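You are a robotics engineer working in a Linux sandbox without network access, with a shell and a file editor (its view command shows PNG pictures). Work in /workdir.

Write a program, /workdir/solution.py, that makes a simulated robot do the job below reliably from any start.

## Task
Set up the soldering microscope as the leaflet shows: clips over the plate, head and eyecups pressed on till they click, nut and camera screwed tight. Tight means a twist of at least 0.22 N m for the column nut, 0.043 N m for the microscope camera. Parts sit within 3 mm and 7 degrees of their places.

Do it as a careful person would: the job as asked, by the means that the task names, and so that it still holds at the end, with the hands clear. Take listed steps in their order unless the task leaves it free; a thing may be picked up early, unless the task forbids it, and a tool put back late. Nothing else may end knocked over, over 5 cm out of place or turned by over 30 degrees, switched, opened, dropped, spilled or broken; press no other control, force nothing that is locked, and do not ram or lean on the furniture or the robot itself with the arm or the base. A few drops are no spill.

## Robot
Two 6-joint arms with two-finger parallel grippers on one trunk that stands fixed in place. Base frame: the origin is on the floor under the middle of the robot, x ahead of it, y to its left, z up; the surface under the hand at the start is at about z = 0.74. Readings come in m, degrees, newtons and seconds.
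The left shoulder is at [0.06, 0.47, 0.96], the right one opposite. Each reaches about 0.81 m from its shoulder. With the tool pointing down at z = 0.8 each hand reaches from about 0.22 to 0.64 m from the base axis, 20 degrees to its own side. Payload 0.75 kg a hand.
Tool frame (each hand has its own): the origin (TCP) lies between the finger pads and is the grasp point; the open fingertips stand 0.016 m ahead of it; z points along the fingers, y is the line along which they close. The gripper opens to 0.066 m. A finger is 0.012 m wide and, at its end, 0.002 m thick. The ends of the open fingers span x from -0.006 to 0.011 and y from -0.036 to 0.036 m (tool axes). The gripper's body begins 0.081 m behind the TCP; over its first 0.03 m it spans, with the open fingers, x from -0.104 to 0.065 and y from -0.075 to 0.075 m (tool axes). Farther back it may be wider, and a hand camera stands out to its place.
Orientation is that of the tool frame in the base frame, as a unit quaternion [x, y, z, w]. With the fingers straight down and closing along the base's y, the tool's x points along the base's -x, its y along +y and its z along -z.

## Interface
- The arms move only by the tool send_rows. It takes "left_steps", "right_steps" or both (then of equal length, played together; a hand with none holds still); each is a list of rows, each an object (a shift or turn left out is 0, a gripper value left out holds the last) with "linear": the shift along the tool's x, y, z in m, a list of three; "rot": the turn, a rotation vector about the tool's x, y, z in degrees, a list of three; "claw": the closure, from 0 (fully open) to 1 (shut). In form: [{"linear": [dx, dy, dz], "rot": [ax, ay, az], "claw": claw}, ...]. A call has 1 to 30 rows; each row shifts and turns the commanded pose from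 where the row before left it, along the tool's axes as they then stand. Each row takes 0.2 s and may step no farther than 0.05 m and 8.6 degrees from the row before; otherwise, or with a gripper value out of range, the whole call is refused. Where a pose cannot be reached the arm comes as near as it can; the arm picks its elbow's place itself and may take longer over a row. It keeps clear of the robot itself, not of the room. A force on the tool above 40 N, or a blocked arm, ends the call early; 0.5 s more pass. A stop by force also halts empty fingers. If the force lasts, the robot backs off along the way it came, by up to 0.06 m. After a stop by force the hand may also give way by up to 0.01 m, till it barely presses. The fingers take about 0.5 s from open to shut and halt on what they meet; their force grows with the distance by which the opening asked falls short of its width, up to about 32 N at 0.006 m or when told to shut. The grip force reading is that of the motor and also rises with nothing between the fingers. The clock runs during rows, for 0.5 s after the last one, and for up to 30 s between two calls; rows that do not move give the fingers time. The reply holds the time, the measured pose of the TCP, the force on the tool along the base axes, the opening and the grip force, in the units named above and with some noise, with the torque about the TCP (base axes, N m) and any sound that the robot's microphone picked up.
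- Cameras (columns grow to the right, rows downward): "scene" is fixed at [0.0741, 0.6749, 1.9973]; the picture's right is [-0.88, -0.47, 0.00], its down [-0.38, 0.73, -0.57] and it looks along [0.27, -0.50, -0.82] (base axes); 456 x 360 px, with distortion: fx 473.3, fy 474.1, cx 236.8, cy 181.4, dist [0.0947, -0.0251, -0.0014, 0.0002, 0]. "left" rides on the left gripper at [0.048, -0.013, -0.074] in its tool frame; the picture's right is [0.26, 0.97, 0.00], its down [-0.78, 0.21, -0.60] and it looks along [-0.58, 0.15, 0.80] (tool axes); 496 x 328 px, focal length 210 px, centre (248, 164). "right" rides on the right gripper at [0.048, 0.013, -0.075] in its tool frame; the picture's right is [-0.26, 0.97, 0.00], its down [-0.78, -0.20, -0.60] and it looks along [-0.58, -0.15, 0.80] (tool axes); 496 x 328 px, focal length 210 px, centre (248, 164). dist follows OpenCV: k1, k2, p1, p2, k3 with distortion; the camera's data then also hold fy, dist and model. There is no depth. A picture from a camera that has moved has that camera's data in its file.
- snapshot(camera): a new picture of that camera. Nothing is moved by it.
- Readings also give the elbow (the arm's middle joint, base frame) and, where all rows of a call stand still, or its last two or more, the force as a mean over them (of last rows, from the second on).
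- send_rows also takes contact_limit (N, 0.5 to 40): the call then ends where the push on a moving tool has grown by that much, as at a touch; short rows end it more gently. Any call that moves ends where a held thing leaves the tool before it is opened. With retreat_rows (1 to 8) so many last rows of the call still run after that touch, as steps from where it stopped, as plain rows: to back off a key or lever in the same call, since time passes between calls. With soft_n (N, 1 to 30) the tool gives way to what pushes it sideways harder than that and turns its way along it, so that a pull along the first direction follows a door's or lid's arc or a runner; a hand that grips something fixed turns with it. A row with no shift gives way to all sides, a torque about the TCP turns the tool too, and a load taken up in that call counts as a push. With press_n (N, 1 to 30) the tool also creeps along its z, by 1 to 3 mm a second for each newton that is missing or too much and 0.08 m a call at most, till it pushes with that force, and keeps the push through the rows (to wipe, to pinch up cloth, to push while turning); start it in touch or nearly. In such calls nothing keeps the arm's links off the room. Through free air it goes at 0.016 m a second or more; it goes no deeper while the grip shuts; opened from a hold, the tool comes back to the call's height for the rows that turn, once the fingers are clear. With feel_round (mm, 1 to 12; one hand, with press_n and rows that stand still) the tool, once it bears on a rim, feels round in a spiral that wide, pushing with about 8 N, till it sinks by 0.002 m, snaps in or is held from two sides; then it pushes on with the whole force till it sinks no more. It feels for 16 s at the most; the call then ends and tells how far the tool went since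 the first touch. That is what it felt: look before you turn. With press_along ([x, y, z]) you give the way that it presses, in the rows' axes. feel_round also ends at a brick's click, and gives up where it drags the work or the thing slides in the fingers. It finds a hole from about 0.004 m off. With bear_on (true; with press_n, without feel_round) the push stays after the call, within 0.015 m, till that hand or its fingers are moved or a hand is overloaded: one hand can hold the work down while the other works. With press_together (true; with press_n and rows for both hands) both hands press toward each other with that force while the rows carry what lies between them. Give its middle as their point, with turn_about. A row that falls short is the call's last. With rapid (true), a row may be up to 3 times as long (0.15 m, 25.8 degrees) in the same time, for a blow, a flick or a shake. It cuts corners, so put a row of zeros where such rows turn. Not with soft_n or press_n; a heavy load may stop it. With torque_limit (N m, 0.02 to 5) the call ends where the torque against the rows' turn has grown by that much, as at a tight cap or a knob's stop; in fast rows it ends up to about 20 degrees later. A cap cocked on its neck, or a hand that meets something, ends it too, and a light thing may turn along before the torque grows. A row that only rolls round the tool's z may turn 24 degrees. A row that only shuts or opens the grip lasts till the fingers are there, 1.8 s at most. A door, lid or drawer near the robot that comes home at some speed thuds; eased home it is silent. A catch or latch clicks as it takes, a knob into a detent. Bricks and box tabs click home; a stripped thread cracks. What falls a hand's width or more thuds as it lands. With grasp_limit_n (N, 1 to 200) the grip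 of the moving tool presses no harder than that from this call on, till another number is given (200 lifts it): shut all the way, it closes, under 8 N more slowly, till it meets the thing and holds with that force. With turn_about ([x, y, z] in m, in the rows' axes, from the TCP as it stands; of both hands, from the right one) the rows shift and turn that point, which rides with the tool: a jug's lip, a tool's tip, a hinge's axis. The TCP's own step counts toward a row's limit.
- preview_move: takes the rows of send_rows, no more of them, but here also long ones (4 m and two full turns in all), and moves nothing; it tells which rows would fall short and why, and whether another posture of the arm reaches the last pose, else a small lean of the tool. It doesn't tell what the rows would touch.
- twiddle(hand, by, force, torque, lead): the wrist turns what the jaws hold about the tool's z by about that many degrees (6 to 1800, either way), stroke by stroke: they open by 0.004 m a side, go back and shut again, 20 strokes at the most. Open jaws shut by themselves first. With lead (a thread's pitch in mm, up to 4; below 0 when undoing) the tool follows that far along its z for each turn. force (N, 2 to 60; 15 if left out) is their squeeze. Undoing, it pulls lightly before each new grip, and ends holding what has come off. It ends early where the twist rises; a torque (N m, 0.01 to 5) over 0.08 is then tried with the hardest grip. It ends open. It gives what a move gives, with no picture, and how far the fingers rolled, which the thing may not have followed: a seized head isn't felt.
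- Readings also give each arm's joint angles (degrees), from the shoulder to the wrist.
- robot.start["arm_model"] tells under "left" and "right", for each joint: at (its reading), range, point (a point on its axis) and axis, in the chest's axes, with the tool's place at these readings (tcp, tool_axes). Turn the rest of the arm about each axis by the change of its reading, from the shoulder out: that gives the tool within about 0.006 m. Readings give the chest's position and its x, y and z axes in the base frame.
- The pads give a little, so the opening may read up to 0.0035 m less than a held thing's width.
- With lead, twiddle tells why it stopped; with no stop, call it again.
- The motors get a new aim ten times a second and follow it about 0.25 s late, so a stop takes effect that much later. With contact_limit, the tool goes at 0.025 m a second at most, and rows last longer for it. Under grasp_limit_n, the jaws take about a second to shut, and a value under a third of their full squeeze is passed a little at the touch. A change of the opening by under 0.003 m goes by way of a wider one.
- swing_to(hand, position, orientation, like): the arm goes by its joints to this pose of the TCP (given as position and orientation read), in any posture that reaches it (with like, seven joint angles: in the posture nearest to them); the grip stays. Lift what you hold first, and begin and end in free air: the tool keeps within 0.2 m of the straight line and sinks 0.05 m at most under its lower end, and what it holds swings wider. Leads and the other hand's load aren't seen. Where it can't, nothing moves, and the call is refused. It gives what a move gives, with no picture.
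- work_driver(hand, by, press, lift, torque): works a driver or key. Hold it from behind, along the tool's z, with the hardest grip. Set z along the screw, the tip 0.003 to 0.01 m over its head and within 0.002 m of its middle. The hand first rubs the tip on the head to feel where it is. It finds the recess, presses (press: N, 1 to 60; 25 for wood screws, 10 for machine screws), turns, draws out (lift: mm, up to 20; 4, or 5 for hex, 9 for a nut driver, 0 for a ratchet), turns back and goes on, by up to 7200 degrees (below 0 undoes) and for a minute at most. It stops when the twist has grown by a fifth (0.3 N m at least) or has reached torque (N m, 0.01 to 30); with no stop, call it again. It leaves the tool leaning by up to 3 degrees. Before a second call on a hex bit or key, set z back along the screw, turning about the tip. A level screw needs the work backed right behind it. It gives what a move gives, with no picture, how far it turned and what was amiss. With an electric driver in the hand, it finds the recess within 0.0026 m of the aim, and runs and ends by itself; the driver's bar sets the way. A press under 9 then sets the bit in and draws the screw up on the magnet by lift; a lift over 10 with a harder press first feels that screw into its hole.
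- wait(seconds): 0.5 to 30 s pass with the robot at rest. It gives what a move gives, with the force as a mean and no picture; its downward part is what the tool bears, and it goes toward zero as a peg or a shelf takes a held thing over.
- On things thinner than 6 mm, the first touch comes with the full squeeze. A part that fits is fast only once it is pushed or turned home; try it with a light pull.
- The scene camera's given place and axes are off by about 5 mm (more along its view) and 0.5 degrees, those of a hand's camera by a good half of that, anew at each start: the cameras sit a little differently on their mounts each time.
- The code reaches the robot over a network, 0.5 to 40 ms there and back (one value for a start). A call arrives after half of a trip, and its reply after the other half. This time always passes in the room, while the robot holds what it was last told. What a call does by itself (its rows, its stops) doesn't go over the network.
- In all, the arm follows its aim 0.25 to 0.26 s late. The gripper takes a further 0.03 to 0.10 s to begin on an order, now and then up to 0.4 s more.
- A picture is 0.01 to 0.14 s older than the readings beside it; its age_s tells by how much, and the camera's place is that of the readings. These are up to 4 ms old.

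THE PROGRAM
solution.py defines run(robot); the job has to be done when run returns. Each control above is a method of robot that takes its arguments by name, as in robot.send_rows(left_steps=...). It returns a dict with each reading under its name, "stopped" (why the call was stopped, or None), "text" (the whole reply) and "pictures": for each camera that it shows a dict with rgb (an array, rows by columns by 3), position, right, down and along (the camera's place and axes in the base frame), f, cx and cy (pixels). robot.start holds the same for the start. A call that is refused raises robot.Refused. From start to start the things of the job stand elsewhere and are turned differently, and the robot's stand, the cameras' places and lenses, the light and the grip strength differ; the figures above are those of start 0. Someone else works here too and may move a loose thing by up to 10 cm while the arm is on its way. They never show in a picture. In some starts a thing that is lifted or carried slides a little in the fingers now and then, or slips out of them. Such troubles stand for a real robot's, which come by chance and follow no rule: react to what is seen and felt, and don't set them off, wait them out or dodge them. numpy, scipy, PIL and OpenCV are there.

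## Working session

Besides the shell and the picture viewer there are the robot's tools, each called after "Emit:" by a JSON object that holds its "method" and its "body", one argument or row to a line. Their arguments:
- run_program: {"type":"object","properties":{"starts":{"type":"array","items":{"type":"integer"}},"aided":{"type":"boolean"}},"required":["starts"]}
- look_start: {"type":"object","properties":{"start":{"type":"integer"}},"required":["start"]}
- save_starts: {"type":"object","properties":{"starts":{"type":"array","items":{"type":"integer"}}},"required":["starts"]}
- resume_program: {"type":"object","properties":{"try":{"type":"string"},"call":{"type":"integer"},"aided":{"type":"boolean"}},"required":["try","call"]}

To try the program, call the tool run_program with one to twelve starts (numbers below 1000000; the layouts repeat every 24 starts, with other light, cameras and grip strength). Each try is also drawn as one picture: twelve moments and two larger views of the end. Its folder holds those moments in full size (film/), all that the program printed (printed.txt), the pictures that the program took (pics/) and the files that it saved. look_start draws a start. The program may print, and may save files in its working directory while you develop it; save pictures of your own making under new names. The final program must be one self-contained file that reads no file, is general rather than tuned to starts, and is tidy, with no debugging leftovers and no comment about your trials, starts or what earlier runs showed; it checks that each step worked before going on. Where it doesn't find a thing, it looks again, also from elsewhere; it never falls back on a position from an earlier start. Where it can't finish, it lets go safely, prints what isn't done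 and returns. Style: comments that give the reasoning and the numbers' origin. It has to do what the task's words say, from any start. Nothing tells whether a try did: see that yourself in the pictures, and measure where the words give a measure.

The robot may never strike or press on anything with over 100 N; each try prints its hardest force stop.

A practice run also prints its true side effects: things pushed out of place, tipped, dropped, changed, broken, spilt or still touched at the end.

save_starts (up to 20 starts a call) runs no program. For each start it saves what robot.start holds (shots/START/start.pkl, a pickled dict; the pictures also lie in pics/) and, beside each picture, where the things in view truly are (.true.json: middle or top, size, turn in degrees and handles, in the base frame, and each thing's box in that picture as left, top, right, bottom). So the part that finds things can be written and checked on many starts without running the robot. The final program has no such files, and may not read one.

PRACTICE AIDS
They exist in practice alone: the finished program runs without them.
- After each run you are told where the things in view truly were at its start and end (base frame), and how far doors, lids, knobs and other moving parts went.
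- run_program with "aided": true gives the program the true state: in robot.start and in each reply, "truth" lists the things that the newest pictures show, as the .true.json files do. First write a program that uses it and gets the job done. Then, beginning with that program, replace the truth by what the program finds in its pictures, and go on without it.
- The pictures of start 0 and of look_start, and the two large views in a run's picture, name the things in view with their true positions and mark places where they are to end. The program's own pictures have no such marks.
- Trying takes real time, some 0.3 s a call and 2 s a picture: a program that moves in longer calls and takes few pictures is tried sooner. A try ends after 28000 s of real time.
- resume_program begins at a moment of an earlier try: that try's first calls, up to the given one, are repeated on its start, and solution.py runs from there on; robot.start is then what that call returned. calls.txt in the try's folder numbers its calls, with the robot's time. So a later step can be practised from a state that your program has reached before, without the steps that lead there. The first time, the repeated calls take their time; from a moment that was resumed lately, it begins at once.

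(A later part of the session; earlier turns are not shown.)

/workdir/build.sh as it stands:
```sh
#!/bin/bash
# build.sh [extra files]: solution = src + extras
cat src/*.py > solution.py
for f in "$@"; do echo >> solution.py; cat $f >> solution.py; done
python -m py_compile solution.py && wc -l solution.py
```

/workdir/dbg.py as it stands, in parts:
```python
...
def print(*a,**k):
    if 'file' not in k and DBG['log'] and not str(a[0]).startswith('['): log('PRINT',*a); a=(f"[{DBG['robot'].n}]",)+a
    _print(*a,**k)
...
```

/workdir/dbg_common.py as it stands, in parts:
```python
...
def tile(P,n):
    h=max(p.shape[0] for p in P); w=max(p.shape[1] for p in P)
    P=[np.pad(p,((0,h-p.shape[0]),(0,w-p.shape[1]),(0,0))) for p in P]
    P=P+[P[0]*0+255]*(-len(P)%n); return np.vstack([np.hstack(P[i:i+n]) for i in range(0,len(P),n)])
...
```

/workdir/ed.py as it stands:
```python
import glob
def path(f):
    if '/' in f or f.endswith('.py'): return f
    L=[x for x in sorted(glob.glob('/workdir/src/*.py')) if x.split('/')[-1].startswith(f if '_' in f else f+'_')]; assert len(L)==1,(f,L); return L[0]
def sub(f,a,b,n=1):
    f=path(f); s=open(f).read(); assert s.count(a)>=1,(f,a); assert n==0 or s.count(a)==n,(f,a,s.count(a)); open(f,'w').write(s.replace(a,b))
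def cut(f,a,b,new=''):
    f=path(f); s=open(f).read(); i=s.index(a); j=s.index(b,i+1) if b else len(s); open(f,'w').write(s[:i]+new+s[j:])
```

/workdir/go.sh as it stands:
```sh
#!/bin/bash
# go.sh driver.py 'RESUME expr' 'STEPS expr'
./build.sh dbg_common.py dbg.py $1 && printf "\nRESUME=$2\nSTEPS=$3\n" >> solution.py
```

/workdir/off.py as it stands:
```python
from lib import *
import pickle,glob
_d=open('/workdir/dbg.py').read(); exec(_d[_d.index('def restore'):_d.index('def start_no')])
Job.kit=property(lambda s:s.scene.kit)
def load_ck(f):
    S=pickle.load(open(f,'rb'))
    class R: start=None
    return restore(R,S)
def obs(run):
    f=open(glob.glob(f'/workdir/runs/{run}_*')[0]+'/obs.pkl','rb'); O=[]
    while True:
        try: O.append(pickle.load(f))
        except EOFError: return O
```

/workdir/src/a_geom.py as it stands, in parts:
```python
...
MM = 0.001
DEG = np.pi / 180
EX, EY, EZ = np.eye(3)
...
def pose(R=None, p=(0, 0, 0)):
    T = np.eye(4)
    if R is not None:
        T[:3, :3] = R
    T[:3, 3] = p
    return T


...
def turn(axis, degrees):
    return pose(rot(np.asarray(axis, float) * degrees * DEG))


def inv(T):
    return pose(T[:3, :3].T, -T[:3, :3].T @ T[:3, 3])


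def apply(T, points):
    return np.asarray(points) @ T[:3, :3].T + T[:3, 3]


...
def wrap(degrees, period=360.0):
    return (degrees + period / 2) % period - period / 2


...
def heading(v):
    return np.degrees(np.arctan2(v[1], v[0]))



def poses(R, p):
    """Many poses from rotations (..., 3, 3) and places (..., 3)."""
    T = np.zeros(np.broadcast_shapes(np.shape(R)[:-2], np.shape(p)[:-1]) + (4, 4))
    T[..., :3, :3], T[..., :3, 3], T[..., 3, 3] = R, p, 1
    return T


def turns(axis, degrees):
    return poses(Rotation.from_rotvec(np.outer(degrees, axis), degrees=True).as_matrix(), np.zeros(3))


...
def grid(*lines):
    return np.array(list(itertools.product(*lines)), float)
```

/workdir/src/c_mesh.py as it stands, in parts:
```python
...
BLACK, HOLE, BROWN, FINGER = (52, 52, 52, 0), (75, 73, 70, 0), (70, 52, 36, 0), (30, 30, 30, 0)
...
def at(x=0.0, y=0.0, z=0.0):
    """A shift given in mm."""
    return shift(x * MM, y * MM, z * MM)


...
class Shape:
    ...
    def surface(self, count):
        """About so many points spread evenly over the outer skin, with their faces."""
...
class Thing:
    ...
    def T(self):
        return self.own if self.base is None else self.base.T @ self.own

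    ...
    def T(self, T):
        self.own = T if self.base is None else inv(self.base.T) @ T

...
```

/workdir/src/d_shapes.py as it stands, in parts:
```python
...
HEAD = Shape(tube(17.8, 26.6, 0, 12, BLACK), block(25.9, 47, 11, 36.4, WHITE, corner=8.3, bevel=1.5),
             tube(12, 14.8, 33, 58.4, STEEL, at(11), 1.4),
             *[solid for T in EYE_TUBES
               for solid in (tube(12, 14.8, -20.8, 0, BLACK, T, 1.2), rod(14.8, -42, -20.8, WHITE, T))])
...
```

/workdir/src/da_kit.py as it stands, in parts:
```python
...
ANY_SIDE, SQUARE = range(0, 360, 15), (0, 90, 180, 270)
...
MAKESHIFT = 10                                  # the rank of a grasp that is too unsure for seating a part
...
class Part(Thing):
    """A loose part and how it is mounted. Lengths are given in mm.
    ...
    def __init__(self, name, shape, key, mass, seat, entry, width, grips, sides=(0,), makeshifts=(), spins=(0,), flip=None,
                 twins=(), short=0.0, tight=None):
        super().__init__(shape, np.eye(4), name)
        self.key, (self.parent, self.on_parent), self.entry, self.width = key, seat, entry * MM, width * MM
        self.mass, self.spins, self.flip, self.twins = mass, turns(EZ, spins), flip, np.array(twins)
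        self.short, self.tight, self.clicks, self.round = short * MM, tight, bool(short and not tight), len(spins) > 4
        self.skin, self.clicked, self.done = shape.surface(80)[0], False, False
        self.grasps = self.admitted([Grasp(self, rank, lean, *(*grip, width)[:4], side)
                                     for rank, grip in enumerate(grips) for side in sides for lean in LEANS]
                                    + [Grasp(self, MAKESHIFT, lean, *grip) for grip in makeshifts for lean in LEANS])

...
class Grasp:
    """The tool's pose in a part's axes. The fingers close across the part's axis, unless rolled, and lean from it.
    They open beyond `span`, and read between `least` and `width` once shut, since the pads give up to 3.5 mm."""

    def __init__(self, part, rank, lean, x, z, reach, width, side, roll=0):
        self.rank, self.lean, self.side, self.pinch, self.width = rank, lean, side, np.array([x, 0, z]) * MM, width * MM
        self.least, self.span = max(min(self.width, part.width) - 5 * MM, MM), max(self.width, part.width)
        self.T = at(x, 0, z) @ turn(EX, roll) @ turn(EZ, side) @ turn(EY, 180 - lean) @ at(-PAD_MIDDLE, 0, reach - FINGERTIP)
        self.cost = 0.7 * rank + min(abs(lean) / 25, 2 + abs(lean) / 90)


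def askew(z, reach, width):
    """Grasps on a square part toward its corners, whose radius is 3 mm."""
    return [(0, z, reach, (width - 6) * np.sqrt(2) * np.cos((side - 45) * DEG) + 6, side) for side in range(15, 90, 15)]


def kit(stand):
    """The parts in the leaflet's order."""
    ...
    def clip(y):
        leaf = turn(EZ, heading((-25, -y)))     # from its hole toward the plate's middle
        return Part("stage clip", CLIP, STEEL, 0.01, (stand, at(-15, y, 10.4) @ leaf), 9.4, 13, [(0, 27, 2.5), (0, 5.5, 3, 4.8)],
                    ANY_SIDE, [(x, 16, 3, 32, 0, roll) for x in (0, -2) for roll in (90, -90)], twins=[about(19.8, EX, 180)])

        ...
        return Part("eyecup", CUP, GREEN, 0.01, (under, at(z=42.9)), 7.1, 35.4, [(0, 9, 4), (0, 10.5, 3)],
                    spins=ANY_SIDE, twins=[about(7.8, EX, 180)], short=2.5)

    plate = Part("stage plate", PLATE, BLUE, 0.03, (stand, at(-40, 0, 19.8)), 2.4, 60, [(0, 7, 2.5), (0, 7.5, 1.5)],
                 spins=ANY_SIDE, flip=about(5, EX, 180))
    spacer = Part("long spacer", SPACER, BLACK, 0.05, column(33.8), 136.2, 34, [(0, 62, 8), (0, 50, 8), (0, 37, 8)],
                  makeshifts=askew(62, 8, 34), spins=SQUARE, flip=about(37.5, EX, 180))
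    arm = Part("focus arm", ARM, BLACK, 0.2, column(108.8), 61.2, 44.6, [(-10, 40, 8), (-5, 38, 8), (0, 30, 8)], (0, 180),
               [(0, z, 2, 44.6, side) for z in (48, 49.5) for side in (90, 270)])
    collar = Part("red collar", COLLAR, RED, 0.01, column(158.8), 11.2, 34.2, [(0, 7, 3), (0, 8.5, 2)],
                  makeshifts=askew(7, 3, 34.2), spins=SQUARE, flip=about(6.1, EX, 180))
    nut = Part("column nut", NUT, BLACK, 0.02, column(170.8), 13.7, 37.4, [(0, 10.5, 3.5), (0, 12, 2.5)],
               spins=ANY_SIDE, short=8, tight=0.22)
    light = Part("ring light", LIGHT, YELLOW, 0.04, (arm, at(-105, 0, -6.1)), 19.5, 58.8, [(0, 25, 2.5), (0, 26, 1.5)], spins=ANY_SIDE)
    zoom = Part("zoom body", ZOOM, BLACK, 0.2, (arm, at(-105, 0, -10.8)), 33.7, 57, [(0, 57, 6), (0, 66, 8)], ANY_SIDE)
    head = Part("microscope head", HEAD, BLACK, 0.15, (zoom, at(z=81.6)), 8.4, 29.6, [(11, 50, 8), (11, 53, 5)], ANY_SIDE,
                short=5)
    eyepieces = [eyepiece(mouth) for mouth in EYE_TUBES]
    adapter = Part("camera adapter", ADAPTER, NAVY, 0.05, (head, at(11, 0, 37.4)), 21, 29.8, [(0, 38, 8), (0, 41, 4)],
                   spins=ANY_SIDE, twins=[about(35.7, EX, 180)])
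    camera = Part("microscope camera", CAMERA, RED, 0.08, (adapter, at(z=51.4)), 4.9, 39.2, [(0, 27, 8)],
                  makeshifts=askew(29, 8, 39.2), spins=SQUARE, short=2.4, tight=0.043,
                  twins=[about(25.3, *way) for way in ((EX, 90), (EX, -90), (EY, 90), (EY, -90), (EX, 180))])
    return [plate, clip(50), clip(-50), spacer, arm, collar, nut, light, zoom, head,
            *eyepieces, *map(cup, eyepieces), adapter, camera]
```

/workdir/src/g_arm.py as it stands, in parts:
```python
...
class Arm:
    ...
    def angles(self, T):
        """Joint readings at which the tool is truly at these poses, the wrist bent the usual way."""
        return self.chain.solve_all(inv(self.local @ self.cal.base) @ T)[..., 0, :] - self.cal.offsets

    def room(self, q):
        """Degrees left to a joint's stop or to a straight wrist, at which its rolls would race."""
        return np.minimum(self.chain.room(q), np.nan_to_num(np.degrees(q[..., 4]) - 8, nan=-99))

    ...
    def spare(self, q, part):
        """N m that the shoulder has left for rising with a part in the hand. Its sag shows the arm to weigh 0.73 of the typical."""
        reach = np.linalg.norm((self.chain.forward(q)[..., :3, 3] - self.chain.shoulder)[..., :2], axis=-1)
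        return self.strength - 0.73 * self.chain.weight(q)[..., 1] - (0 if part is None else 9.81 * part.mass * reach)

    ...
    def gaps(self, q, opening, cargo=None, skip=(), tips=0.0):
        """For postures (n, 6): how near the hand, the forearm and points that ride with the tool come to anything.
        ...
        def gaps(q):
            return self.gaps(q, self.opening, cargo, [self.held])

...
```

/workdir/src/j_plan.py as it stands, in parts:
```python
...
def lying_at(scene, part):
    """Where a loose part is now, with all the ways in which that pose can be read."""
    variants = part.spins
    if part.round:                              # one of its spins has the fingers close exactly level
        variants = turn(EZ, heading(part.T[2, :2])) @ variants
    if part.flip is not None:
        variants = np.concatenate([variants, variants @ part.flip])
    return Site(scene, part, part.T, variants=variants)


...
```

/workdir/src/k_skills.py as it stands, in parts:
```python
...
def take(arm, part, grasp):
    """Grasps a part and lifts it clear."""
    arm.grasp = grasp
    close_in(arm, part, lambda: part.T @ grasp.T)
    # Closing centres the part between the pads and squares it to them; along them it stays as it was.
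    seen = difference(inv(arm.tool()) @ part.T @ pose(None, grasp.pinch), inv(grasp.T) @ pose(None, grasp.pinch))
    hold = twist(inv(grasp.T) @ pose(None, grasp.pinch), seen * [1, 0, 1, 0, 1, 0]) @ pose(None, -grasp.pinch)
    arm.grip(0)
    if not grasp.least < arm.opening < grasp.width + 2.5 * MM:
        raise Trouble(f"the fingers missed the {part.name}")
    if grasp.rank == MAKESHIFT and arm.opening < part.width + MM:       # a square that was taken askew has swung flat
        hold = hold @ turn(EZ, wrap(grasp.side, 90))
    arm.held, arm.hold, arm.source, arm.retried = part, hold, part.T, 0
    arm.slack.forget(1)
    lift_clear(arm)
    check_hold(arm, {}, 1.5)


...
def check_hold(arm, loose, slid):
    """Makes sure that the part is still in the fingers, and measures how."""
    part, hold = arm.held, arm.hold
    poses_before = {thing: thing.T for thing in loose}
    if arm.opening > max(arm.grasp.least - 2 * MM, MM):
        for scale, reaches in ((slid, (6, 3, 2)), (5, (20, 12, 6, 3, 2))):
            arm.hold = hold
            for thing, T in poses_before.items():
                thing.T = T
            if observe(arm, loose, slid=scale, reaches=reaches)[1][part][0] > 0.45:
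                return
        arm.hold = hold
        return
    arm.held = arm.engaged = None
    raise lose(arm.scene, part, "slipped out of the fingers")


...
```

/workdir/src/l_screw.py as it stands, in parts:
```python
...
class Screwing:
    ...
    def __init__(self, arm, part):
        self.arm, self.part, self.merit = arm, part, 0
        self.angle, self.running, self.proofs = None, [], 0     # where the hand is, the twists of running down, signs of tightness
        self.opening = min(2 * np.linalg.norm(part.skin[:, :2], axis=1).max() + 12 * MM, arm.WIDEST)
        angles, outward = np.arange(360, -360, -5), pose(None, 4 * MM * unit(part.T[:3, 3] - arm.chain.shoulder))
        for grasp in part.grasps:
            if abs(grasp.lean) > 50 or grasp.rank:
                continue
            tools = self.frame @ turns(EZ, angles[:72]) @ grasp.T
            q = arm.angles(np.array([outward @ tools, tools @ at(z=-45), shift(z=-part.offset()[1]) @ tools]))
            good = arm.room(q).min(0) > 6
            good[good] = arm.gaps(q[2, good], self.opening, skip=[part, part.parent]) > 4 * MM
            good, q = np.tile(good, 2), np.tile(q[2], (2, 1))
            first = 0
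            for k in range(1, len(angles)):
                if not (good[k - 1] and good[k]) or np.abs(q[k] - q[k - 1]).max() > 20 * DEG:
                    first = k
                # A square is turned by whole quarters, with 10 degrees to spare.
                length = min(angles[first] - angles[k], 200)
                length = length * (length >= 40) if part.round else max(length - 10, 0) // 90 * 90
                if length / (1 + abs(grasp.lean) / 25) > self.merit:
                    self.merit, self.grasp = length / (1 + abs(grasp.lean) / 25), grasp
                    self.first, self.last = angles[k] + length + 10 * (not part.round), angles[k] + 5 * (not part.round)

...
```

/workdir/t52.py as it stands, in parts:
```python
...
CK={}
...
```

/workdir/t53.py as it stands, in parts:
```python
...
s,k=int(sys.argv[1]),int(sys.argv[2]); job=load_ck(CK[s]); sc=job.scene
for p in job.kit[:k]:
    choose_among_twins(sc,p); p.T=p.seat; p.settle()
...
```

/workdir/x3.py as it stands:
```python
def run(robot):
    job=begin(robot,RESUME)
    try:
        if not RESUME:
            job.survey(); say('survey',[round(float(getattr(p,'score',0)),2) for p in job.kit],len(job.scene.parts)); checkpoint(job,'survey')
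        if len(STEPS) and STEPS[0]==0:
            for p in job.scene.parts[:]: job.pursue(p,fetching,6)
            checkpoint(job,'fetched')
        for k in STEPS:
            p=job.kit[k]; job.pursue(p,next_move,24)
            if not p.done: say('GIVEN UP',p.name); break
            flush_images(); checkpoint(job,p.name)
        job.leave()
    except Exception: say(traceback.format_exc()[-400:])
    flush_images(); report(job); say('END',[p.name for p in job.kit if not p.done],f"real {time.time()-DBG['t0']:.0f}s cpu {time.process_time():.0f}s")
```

View /workdir/v/a.jpg

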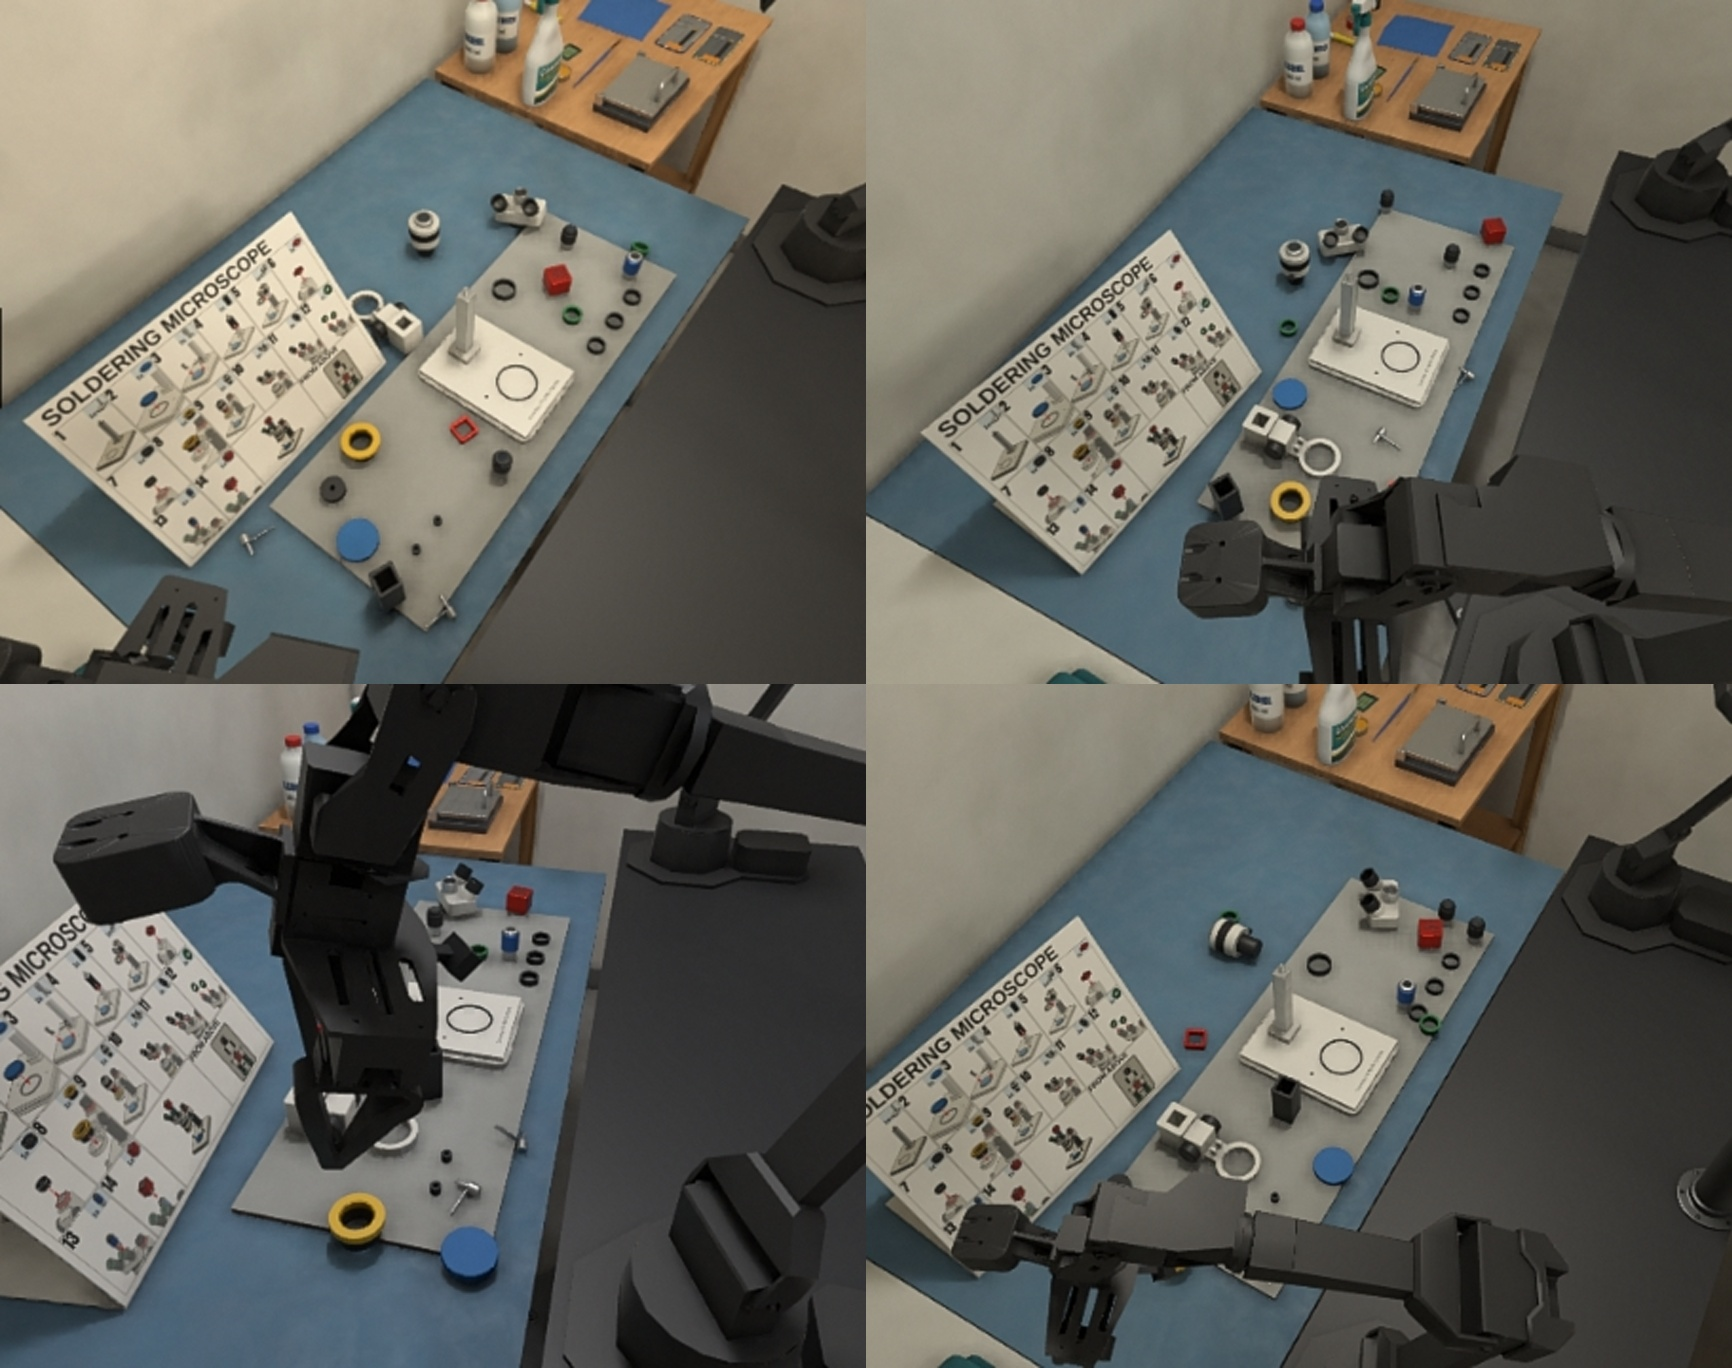

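```bash
cd /workdir; cat > e.py <<'EOF'
from ed import *
sub('da_kit','''        self.least, self.span = max(min(self.width, part.width) - 5 * MM, MM), max(self.width, part.width)
''','''        self.least = max(min(self.width, part.width) - 5 * MM, MM) if width > 3.5 else -np.inf
        self.span, self.swing = max(self.width, part.width), wrap(side, 90) * (rank == MAKESHIFT)
''')
sub('da_kit','''        self.cost = 0.7 * rank + min(abs(lean) / 25, 2 + abs(lean) / 90)
''','''        self.cost = 0.7 * rank + min(abs(lean) / 25, 2 + abs(lean) / 90) + 5 * abs(self.swing) * part.radius
''')
sub('da_kit','''    They open beyond `span`, and read between `least` and `width` once shut, since the pads give up to 3.5 mm."""''',
'''    They open beyond `span`, and read between `least` and `width` once shut, since the pads give up to 3.5 mm.
    A square that is taken askew may `swing` flat between them."""''')
sub('da_kit','''        self.skin, self.clicked, self.done = shape.surface(80)[0], False, False
''','''        self.skin, self.clicked, self.done = shape.surface(80)[0], False, False
        self.radius = np.linalg.norm(self.skin[:, :2], axis=1).max()
''')
sub('l_sc','2 * np.linalg.norm(part.skin[:, :2], axis=1).max() + 12 * MM','2 * part.radius + 12 * MM')
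cut('da_kit','def askew','def kit','''def askew(z, reach, width, sides=range(15, 90, 15)):
    """Grasps on a square toward its corners, whose radius is 3 mm."""
    return [(0, z, reach, (width - 6) * np.sqrt(2) * np.cos((side % 90 - 45) * DEG) + 6, side) for side in sides]


''')
sub('da_kit','[(x, 16, 3, 32, 0, roll) for x in (0, -2) for roll in (90, -90)]','[(22, 19.8, 3, 0.8, 0, roll) for roll in (90, -90)]')
sub('da_kit','[(0, z, 2, 44.6, side) for z in (48, 49.5) for side in (90, 270)])',
 'askew(48, 2, 44.6, (90, 270)) + askew(44, 6, 44.6, (15, 30, 150, 165, 195, 210, 330, 345)))')
sub('k_sk','''    if grasp.rank == MAKESHIFT and arm.opening < part.width + MM:       # a square that was taken askew has swung flat
        hold = hold @ turn(EZ, wrap(grasp.side, 90))
''','''    if arm.opening < part.width + MM:
        hold = hold @ turn(EZ, grasp.swing)
''')
sub('k_sk','if arm.opening > max(arm.grasp.least - 2 * MM, MM):','if arm.opening > max(arm.grasp.least - 2 * MM, min(arm.grasp.least, MM)):')
EOF
python e.py; sed -i 's/^for p in job.kit\[:k\]:/for p in job.kit[:int(sys.argv[3]) if len(sys.argv)>3 else k]:/' t53.py
export OMP_NUM_THREADS=1 OPENBLAS_NUM_THREADS=1; (python t53.py 5 4; python t53.py 5 4 0; python t53.py 11 12 0) > /tmp/a.txt 2>&1 & (python t53.py 14 2; python t52.py 14) > /tmp/b.txt 2>&1; wait; cat /tmp/a.txt /tmp/b.txt
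```

```text
focus arm board frame [225.41  21.71  21.83] axis [0.05 0.01 1.  ] x [-0.99  0.13  0.05] leaflet [169.2  293.34  -3.32]
left dist 0.739 reachable 56 of 306 best room 16.9
   lean 40 rank 10 dir [ 0.47 -0.4  -0.79] room 17.0 gap -7.0 spare -0.1 {'stand': np.float64(-2.6), 'long spacer': np.float64(-7.0)}
   lean -45 rank 10 dir [ 0.53 -0.44 -0.73] room 6.0 gap -8.1 spare 0.2 {'stand': np.float64(-4.1), 'long spacer': np.float64(-6.7)}
   lean -40 rank 10 dir [ 0.47 -0.4  -0.79] room 3.0 gap -9.0 spare 0.1 {'stand': np.float64(-5.0), 'long spacer': np.float64(-6.0)}
   lean 45 rank 10 dir [ 0.53 -0.44 -0.73] room 7.0 gap -9.3 spare 0.0 {'stand': np.float64(-5.3), 'long spacer': np.float64(-5.6)}
right dist 0.755 reachable 10 of 306 best room 10.0
   lean 40 rank 10 dir [ 0.56  0.24 -0.79] room 3.0 gap -25.2 spare -0.7 {'stand': np.float64(-21.8), 'long spacer': np.float64(-22.2)}
   lean 75 rank 10 dir [ 0.88  0.37 -0.3 ] room 7.0 gap -30.2 spare -0.1 {'stand': np.float64(-24.1), 'long spacer': np.float64(-30.2)}
   lean -75 rank 10 dir [ 0.88  0.37 -0.3 ] room 7.0 gap -31.8 spare -0.1 {'board': np.float64(-12.5), 'stand': np.float64(-21.0), 'stage plate': np.float64(-0.9), 'stage clip': np.float64(-6.3), 'long spacer': np.float64(-27.8)}
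   lean 45 rank 10 dir [ 0.62  0.26 -0.74] room 7.0 gap -32.3 spare -0.6 {'stand': np.float64(-32.3), 'long spacer': np.float64(-25.3)}
focus arm board frame [225.41  21.71  21.83] axis [0.05 0.01 1.  ] x [-0.99  0.13  0.05] leaflet [169.2  293.34  -3.32]
left dist 0.739 reachable 56 of 306 best room 16.9
   lean 40 rank 10 dir [ 0.47 -0.4  -0.79] room 17.0 gap -6.6 spare -0.1 {'stand': np.float64(-2.6)}
   lean -45 rank 10 dir [ 0.53 -0.44 -0.73] room 6.0 gap -8.1 spare 0.2 {'stand': np.float64(-4.1)}
   lean -40 rank 10 dir [ 0.47 -0.4  -0.79] room 3.0 gap -9.0 spare 0.1 {'stand': np.float64(-5.0)}
   lean 45 rank 10 dir [ 0.53 -0.44 -0.73] room 7.0 gap -9.3 spare 0.0 {'stand': np.float64(-5.3)}
right dist 0.755 reachable 10 of 306 best room 10.0
   lean 40 rank 10 dir [ 0.56  0.24 -0.79] room 3.0 gap -24.8 spare -0.7 {'stand': np.float64(-21.8)}
   lean -75 rank 10 dir [ 0.88  0.37 -0.3 ] room 7.0 gap -25.0 spare -0.1 {'board': np.float64(-12.5), 'stand': np.float64(-21.0)}
   lean 75 rank 10 dir [ 0.88  0.37 -0.3 ] room 7.0 gap -28.1 spare -0.1 {'stand': np.float64(-24.1)}
   lean -60 rank 10 dir [ 0.78  0.33 -0.54] room 10.0 gap -30.2 spare -0.2 {'board': np.float64(6.4), 'stand': np.float64(-26.2)}
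eyecup board frame [177.67  15.55   0.84] axis [-0. -0.  1.] x [ 0.65 -0.76  0.  ] leaflet [204.14 330.81  -2.58]
left dist 0.725 reachable 75 of 1440 best room 9.6
   lean 40 rank 1 dir [ 0.28 -0.58 -0.77] room 4.0 gap 1.0 spare 0.8 {'leaflet': np.float64(1.0)}
   lean 40 rank 0 dir [ 0.28 -0.58 -0.77] room 3.0 gap 0.1 spare 0.8 {'board': np.float64(6.5), 'leaflet': np.float64(0.1)}
   lean -40 rank 1 dir [ 0.28 -0.58 -0.77] room 4.0 gap -0.4 spare 1.0 {'leaflet': np.float64(-0.4), 'stage plate': np.float64(4.1)}
   lean 45 rank 1 dir [ 0.31 -0.63 -0.71] room 5.0 gap -1.5 spare 0.9 {'board': np.float64(7.2), 'leaflet': np.float64(-1.5)}
right dist 0.797 reachable 0 of 1440 best room -13.4
stage clip board frame [-137.55  203.14    8.45] axis [-0.13  0.99  0.03] x [0.77 0.08 0.63] leaflet [208.39 300.44  -3.29]
left dist 0.393 reachable 303 of 926 best room 41.3
   lean -45 rank 10 dir [-0.11  0.02 -0.99] room 33.0 gap 13.4 spare 3.8 {}
   lean -135 rank 10 dir [-0.11  0.02 -0.99] room 33.0 gap 13.3 spare 3.9 {}
   lean -40 rank 10 dir [-0.02  0.03 -1.  ] room 30.0 gap 13.2 spare 3.9 {}
   lean -50 rank 10 dir [-0.19  0.01 -0.98] room 38.0 gap 13.0 spare 3.7 {}
right dist 0.728 reachable 22 of 926 best room 8.9
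   lean 135 rank 1 dir [-0.17  0.72 -0.68] room 5.0 gap -7.2 spare 0.9 {'board': np.float64(-3.7), 'stand': np.float64(4.3), 'trunk': np.float64(-3.8)}
   lean -135 rank 1 dir [-0.17  0.72 -0.68] room 5.0 gap -13.6 spare 1.1 {'board': np.float64(-12.5), 'stand': np.float64(-10.6), 'trunk': np.float64(-3.7)}
   lean 150 rank 1 dir [-0.16  0.87 -0.47] room 5.0 gap -14.5 spare 1.1 {'board': np.float64(-14.5), 'stand': np.float64(-7.0), 'trunk': np.float64(-3.9)}
   lean 150 rank 1 dir [-0.04  0.89 -0.46] room 8.0 gap -24.3 spare 1.3 {'board': np.float64(-16.1), 'stand': np.float64(-0.1), 'trunk': np.float64(-20.0)}
14 FETCH collar l17/-30M; (7s); clip: l3/-90>l6/50; clip: l16/-40M>l8/60>r0/0; camera: r2/-20>screw 41> [48s]
```

```bash
cd /workdir; cat > t55.py <<'EOF'
from t52 import *
s,k=int(sys.argv[1]),int(sys.argv[2]); job=load_ck(CK[s]); sc=job.scene; p=job.kit[k]
print(apply(inv(sc.board.T),p.T[:3,3])/MM, sc.board.T[:3,3], heading(sc.leaflet.T[:3,0]))
rng=np.random.default_rng(0)
pts={'top':(0,0,44),'housing':(-38,0,38),'knobL':(-38,-27,30),'knobR':(-38,27,30),'ringfar':(-134,0,8),'ringL':(-105,-29,8),'ringR':(-105,29,8),'ring':(-105,0,8),'wall+x':(17,0,44),'wallL':(0,-17,44),'wallR':(0,17,44),'neck':(-66,0,24)} if k==4 else {'cup':(0,0,10)}
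for name,pt in pts.items():
  for arm in sc.arms:
    R=Rotation.random(6000,random_state=1).as_matrix(); R=R[R[:,2,2]<-0.05]
    tools=poses(R,np.tile(apply(p.T,np.array(pt)*MM),(len(R),1)))@at(-3,0,-11)
    along=[pose(None,EZ*25*MM*u)@tools for u in (.35,1)]
    q=arm.angles(np.array([tools,tools@at(z=-20),tools@at(z=-45),*along])); room=arm.room(q).min(0); ok=np.flatnonzero(room>3)
    if not len(ok): continue
    G=np.min([arm.gaps(q[j,ok],.06 if name in('top','ring','housing') else .045 if name[:4] in('knob','cup') else .022,skip=[p],tips=2*MM)-a*MM for j,a in enumerate([0,3,6,0,4])],0)
    good=ok[G>1*MM]; print(name,arm.side,len(ok),len(good))
    for i in np.argsort(-G)[:6 if name in('top','cup') else 3]:
        if G[i]>0: T=tools[ok[i]]; print('    dir',T[:3,2],'close(part)',p.T[:3,:3].T@T[:3,1],'room',room[ok[i]].round(0),'gap',(G[i]/MM).round(1),'spare',arm.spare(q[0,ok[i]],p).round(1))
EOF
export OMP_NUM_THREADS=1 OPENBLAS_NUM_THREADS=1; python t55.py 5 4 > /tmp/a.txt 2>&1 & python t55.py 11 12 > /tmp/b.txt 2>&1; wait; cat /tmp/a.txt /tmp/b.txt
```

```text
[166.84  28.52  -0.53] [ 0.38 -0.01  0.75] -1.0353038229161844
top left 566 107
    dir [ 0.28 -0.36 -0.89] close(part) [ 0.93  0.05 -0.37] room 11.0 gap 19.8 spare -0.2
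    dir [ 0.4  -0.52 -0.75] close(part) [ 0.84  0.02 -0.55] room 14.0 gap 19.1 spare 0.1
    dir [ 0.42 -0.6  -0.68] close(part) [ 0.66 -0.23 -0.71] room 9.0 gap 18.0 spare 0.2
    dir [ 0.46 -0.56 -0.69] close(part) [ 0.31 -0.62 -0.72] room 5.0 gap 18.0 spare 0.1
    dir [ 0.33 -0.73 -0.6 ] close(part) [-0.76  0.05  0.64] room 17.0 gap 17.4 spare 0.2
    dir [ 0.23 -0.56 -0.79] close(part) [-0.16  0.79  0.59] room 14.0 gap 16.9 spare -0.0
top right 328 15
    dir [ 0.15  0.85 -0.51] close(part) [-0.27  0.49 -0.83] room 4.0 gap 18.8 spare -0.3
    dir [ 0.26  0.81 -0.52] close(part) [ 0.46 -0.52  0.72] room 8.0 gap 16.0 spare -0.4
    dir [ 0.2   0.83 -0.52] close(part) [-0.82 -0.21  0.54] room 5.0 gap 15.4 spare -0.4
    dir [ 0.17  0.86 -0.47] close(part) [ 0.78 -0.34  0.52] room 4.0 gap 12.0 spare -0.5
    dir [ 0.27  0.84 -0.46] close(part) [-0.16  0.47 -0.87] room 8.0 gap 11.6 spare -0.2
    dir [ 0.21  0.81 -0.56] close(part) [-0.96 -0.05  0.29] room 6.0 gap 9.8 spare -0.3
housing left 315 19
    dir [ 0.49 -0.39 -0.78] close(part) [ 0.72 -0.26 -0.65] room 10.0 gap 12.1 spare -0.4
    dir [ 0.42 -0.34 -0.84] close(part) [ 0.86  0.07 -0.5 ] room 5.0 gap 10.7 spare -0.5
    dir [ 0.55 -0.27 -0.79] close(part) [ 0.76 -0.12 -0.64] room 8.0 gap 10.2 spare -0.4
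housing right 103 16
    dir [ 0.4   0.64 -0.65] close(part) [ 0.02 -0.67  0.74] room 4.0 gap 20.6 spare -0.7
    dir [ 0.43  0.62 -0.65] close(part) [-0.26 -0.57  0.78] room 4.0 gap 17.9 spare -0.6
    dir [ 0.38  0.65 -0.65] close(part) [-0.89 -0.    0.45] room 3.0 gap 17.8 spare -0.6
knobL left 385 4
    dir [ 0.65 -0.26 -0.71] close(part) [ 0.68 -0.09 -0.73] room 13.0 gap 7.3 spare -0.1
    dir [ 0.55 -0.27 -0.79] close(part) [ 0.76 -0.12 -0.64] room 11.0 gap 3.3 spare -0.2
    dir [ 0.64 -0.11 -0.76] close(part) [ 0.68 -0.34 -0.65] room 8.0 gap 2.7 spare -0.3
knobR left 190 8
    dir [ 0.44 -0.48 -0.76] close(part) [ 0.83  0.06 -0.56] room 5.0 gap 7.4 spare -0.5
    dir [ 0.39 -0.49 -0.77] close(part) [0.2  0.9  0.38] room 4.0 gap 7.1 spare -0.5
    dir [ 0.49 -0.39 -0.78] close(part) [ 0.72 -0.26 -0.65] room 4.0 gap 4.8 spare -0.6
knobR right 233 37
    dir [ 0.37  0.48 -0.8 ] close(part) [-0.69 -0.41  0.59] room 4.0 gap 23.5 spare -0.6
    dir [ 0.26  0.73 -0.64] close(part) [ 0.83  0.22 -0.52] room 4.0 gap 23.4 spare -0.5
    dir [ 0.26  0.67 -0.7 ] close(part) [-0.56  0.65 -0.51] room 4.0 gap 23.2 spare -0.4
wall+x left 668 165
    dir [ 0.23 -0.56 -0.79] close(part) [-0.16  0.79  0.59] room 16.0 gap 24.0 spare 0.2
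    dir [ 0.33 -0.6  -0.73] close(part) [-0.34  0.64  0.69] room 15.0 gap 24.0 spare 0.3
    dir [ 0.34 -0.67 -0.66] close(part) [-0.05  0.7   0.71] room 3.0 gap 24.0 spare 0.4
wall+x right 398 19
    dir [ 0.15  0.85 -0.51] close(part) [-0.27  0.49 -0.83] room 8.0 gap 16.1 spare -0.2
    dir [ 0.07  0.74 -0.67] close(part) [-0.76 -0.42  0.49] room 3.0 gap 13.7 spare -0.5
    dir [ 0.16  0.88 -0.45] close(part) [ 0.24 -0.44  0.87] room 6.0 gap 13.7 spare -0.4
wallL left 637 154
    dir [ 0.44 -0.48 -0.76] close(part) [ 0.83  0.06 -0.56] room 11.0 gap 24.0 spare 0.2
    dir [ 0.23 -0.3  -0.92] close(part) [ 0.87 -0.3  -0.38] room 9.0 gap 24.0 spare -0.3
    dir [ 0.5  -0.49 -0.71] close(part) [ 0.67 -0.23 -0.71] room 3.0 gap 24.0 spare 0.3
wallL right 201 1
    dir [ 0.26  0.81 -0.52] close(part) [ 0.46 -0.52  0.72] room 5.0 gap 6.3 spare -0.6
    dir [ 0.27  0.84 -0.46] close(part) [-0.16  0.47 -0.87] room 5.0 gap 0.3 spare -0.3
wallR left 496 87
    dir [ 0.43 -0.73 -0.54] close(part) [-0.19  0.51  0.84] room 11.0 gap 20.7 spare 0.3
    dir [ 0.16 -0.51 -0.84] close(part) [-0.95  0.04  0.32] room 7.0 gap 20.3 spare -0.4
    dir [ 0.13 -0.48 -0.87] close(part) [-0.04  0.88  0.46] room 5.0 gap 20.1 spare -0.4
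wallR right 424 46
    dir [ 0.11  0.67 -0.73] close(part) [ 0.31 -0.7   0.64] room 3.0 gap 24.0 spare -0.6
    dir [ 0.12  0.85 -0.51] close(part) [ 0.98 -0.12  0.15] room 6.0 gap 24.0 spare -0.4
    dir [ 0.19  0.75 -0.63] close(part) [-0.95 -0.08  0.29] room 9.0 gap 23.5 spare -0.2
neck left 98 2
    dir [ 0.77 -0.26 -0.58] close(part) [ 0.37 -0.59 -0.72] room 3.0 gap 4.5 spare -0.5
    dir [ 0.66 -0.34 -0.68] close(part) [-0.16 -0.97 -0.18] room 4.0 gap 2.9 spare -0.6
    dir [ 0.69 -0.32 -0.65] close(part) [ 0.57  0.69 -0.45] room 4.0 gap 0.2 spare -0.4
[177.68  15.56  -7.01] [0.44 0.05 0.75] -8.593306899892733
cup left 238 5
    dir [ 0.4  -0.57 -0.71] close(part) [ 0.07  1.   -0.02] room 7.0 gap 4.3 spare 0.9
    dir [ 0.32 -0.54 -0.77] close(part) [ 0.19 -0.94  0.28] room 5.0 gap 3.5 spare 1.0
    dir [ 0.34 -0.5  -0.8 ] close(part) [-0.08  0.99 -0.14] room 4.0 gap 2.6 spare 0.7
    dir [ 0.31 -0.59 -0.75] close(part) [0.34 0.93 0.12] room 5.0 gap 2.5 spare 0.8
    dir [ 0.42 -0.58 -0.7 ] close(part) [-0.3   0.88 -0.37] room 8.0 gap 1.1 spare 0.9
    dir [ 0.34 -0.62 -0.71] close(part) [ 0.19 -0.91  0.37] room 6.0 gap 0.8 spare 1.1
```

```bash
cd /workdir; cat > e.py <<'EOF'
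from ed import *
sub('da_kit','askew(48, 2, 44.6, (90, 270)) + askew(44, 6, 44.6, (15, 30, 150, 165, 195, 210, 330, 345)))',
 'askew(49.5, 2, 44.6, grid((90, 270), (-30, -15, 0, 15, 30)).sum(1)))')
sub('j_p','''        variants = turn(EZ, heading(part.T[2, :2])) @ variants
''','''        variants = turns(EZ, heading(part.T[2, :2]) + np.arange(0, 360, 7.5))
''')
EOF
python e.py
export OMP_NUM_THREADS=1 OPENBLAS_NUM_THREADS=1; (python t53.py 5 4; python t52.py 5 0) > /tmp/a.txt 2>&1 & (python t53.py 11 12 0; python t52.py 11 12) > /tmp/b.txt 2>&1; wait; cat /tmp/a.txt /tmp/b.txt
```

```text
focus arm board frame [225.41  21.71  21.83] axis [0.05 0.01 1.  ] x [-0.99  0.13  0.05] leaflet [169.2  293.34  -3.32]
left dist 0.739 reachable 55 of 290 best room 16.6
   lean 30 rank 10 dir [ 0.15 -0.47 -0.87] room 8.0 gap 6.2 spare -0.5 {'leaflet': np.float64(6.2)}
   lean -30 rank 10 dir [ 0.15 -0.47 -0.87] room 10.0 gap 5.8 spare -0.2 {'leaflet': np.float64(5.8)}
   lean 40 rank 10 dir [ 0.21 -0.6  -0.77] room 14.0 gap 4.1 spare -0.2 {'leaflet': np.float64(4.1)}
   lean -40 rank 10 dir [ 0.21 -0.6  -0.77] room 15.0 gap 4.0 spare 0.0 {'leaflet': np.float64(4.0)}
right dist 0.755 reachable 20 of 290 best room 11.9
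   lean 75 rank 10 dir [ 0.36  0.89 -0.28] room 8.0 gap -0.9 spare -0.1 {'stand': np.float64(1.3), 'long spacer': np.float64(2.0)}
   lean -60 rank 10 dir [ 0.31  0.8  -0.52] room 11.0 gap -5.6 spare -0.1 {'stand': np.float64(-1.6), 'long spacer': np.float64(-4.5)}
   lean -40 rank 10 dir [ 0.21  0.59 -0.78] room 5.0 gap -5.6 spare -0.5 {'stand': np.float64(-1.6), 'long spacer': np.float64(-3.0)}
   lean 45 rank 10 dir [ 0.24  0.65 -0.72] room 7.0 gap -6.2 spare -0.6 {'stand': np.float64(-2.2), 'long spacer': np.float64(-5.2)}
5 (10s); clip: l4/-90>l6/50; clip: l8/-120>r6/60>r1/0; arm: l34/-40M>l2/-30; camera: r1/-20>screw 41> [71s]
0 (7s); clip: r7/-50>r0/0; spacer: l0/0>r2/30; arm: l2/20>r11/40M>r1/-10 [50s]
eyecup board frame [177.67  15.55   0.84] axis [-0. -0.  1.] x [ 0.65 -0.76  0.  ] leaflet [204.14 330.81  -2.58]
left dist 0.725 reachable 144 of 2880 best room 9.6
   lean 40 rank 0 dir [ 0.36 -0.53 -0.77] room 6.0 gap 5.3 spare 0.8 {'board': np.float64(6.5)}
   lean 40 rank 1 dir [ 0.36 -0.53 -0.77] room 6.0 gap 5.1 spare 0.8 {}
   lean 45 rank 1 dir [ 0.39 -0.59 -0.71] room 8.0 gap 4.7 spare 0.9 {'board': np.float64(7.2), 'stand': np.float64(7.6)}
   lean 45 rank 0 dir [ 0.39 -0.59 -0.71] room 7.0 gap 4.6 spare 0.9 {'board': np.float64(5.0), 'stand': np.float64(5.7)}
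right dist 0.797 reachable 0 of 2880 best room -13.4
11 FETCH eyecup l8/40; (13s); clip: l3/-90>l5/-50>r2/20; body: r11/-50>r2/-30 [64s]
12 (8s); clip: l8/-50>r1/0; camera: r1/-20>screw 41> [42s]
```

```bash
cd /workdir; cat t35.py; python t35.py 049_start8 049_start20 049_start21 050_start15 050_start10 050_start17 051_start1 051_start12 2>&1 | cut -c1-600 | tail -50
```

```text
# yaw history of mounted things
import sys,pickle,glob,numpy as np
for run in sys.argv[1:]:
    f=open(f'runs/{run}/obs.pkl','rb'); last={}; out={}
    while True:
        try: o=pickle.load(f)
        except EOFError: break
        st=[x for x in o['truth'] if x['name']=='microscope stand']
        for x in o['truth']:
            if x['name'] in('focus arm','zoom body','microscope head','microscope stand') and (x['centre'][2]>.85 or 'stand' in x['name']) and (o['held'] is None):
                k=x['name']
                if last.get(k)!=x['yaw']: out.setdefault(k,[]).append(f"{o['n']}:{x['yaw']:.0f}"); last[k]=x['yaw']
            if x['name']=='stage clip' and x['tilt']<20 and o['held'] is None:
                k='clip%d'%(abs(x['yaw'])>90)
                if last.get(k)!=x['yaw']: out.setdefault(k,[]).append(f"{o['n']}:{x['yaw']:.0f}"); last[k]=x['yaw']
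    print(run)
    for k,v in out.items(): print('  ',k,*v[:14])
   zoom body 727:-91 785:-90 822:-89 851:-90 881:-89 1016:-91 1035:-92 1054:-93
   microscope head 760:-89 785:-88 822:-86 851:-87 881:-86 978:-87 1016:-89 1035:-90
049_start20
   clip0 136:-33 163:-64 167:-33 167:-64 169:-33 169:-64 188:-33
   clip1 188:-154 632:-153 867:-154
   microscope stand 215:-90
   focus arm 241:-90
   zoom body 563:-89 632:-91 909:-92
   microscope head 632:-90 658:-91 712:-90 888:-91
049_start21
   microscope stand 95:-90
   clip0 500:-22 581:-23 816:-22 848:-23
   clip1 581:-92 611:-153 816:-152 1309:-153
   focus arm 665:-90 1329:-91
   zoom body 994:-90 1026:-91 1109:-92 1174:-91 1296:-92 1329:-93
   microscope head 1026:-93 1109:-94 1143:-93 1174:-92 1203:-93 1227:-92 1270:-93 1322:-94 1329:-95
050_start15
   microscope stand 116:-90
   clip0 193:55 218:-28 282:-64 286:-28 286:-64 288:-28 288:-64 370:-28
   clip1 308:-153 339:-152 519:-153
   focus arm 370:-90
   zoom body 687:-91 731:-90 824:-88 850:-89 878:-88 907:-89 931:-88
   microscope head 731:-90 788:-88 850:-89 878:-88 989:-89 1009:-90 1028:-91 1048:-92
050_start10
   clip0 172:-27
   clip1 231:117 256:-153
   focus arm 373:-90 1123:-91
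   zoom body 702:-90 741:-91 954:-89 1041:-90 1083:-91 1123:-92
   microscope head 741:-91 768:-92 954:-90 1062:-91 1103:-92 1123:-93
050_start17
   clip0 162:-27 220:-66 226:-27 226:-66 228:-27 228:-66 248:-27
   microscope stand 226:-90
   clip1 248:-154
   focus arm 382:-90 629:-91
   zoom body 723:-91 760:-90 787:-91 843:-92 926:-91 984:-92 1023:-93
   microscope head 760:-91 787:-92 843:-93 876:-92 997:-93 1010:-92 1023:-94
051_start1
   microscope stand 92:-90
   clip1 136:-117 227:-153
   clip0 173:-27 201:-64 205:-27 205:-64 207:-27 207:-64 234:-27
   focus arm 281:-90 864:-91
   zoom body 564:-89 604:-91 630:-90 656:-89 824:-90 844:-91 864:-92 884:-93
   microscope head 604:-92 656:-90 688:-91 767:-90 783:-91 824:-92 844:-93 864:-94 894:-95
051_start12
   clip0 145:-24 428:-25 516:-24
   clip1 258:-93 287:-153 318:-154
   microscope stand 264:-90
   focus arm 348:-90 593:-91
   zoom body 652:-93 696:-92 722:-93 809:-92 917:-93 956:-94 963:-93
   microscope head 696:-94 722:-95 809:-94 863:-93 877:-94 956:-95
```

```bash
cd /workdir; cat > e.py <<'EOF'
from ed import *
sub('da_kit','''    head = Part("microscope head", HEAD, BLACK, 0.15, (zoom, at(z=81.6)), 8.4, 29.6, [(11, 50, 8), (11, 53, 5)], ANY_SIDE,
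                short=5)
''','''    # Screwing the camera on takes up the play of key and column, 3 degrees clockwise; half of that is allowed for.
    head = Part("microscope head", HEAD, BLACK, 0.15, (zoom, at(z=81.6) @ turn(EZ, 1.5)), 8.4, 29.6,
                [(11, 50, 8), (11, 53, 5)], ANY_SIDE, short=5)
''')
EOF
python e.py; ./go.sh x3.py None 'range(16)'
```

```text
2858 solution.py
```

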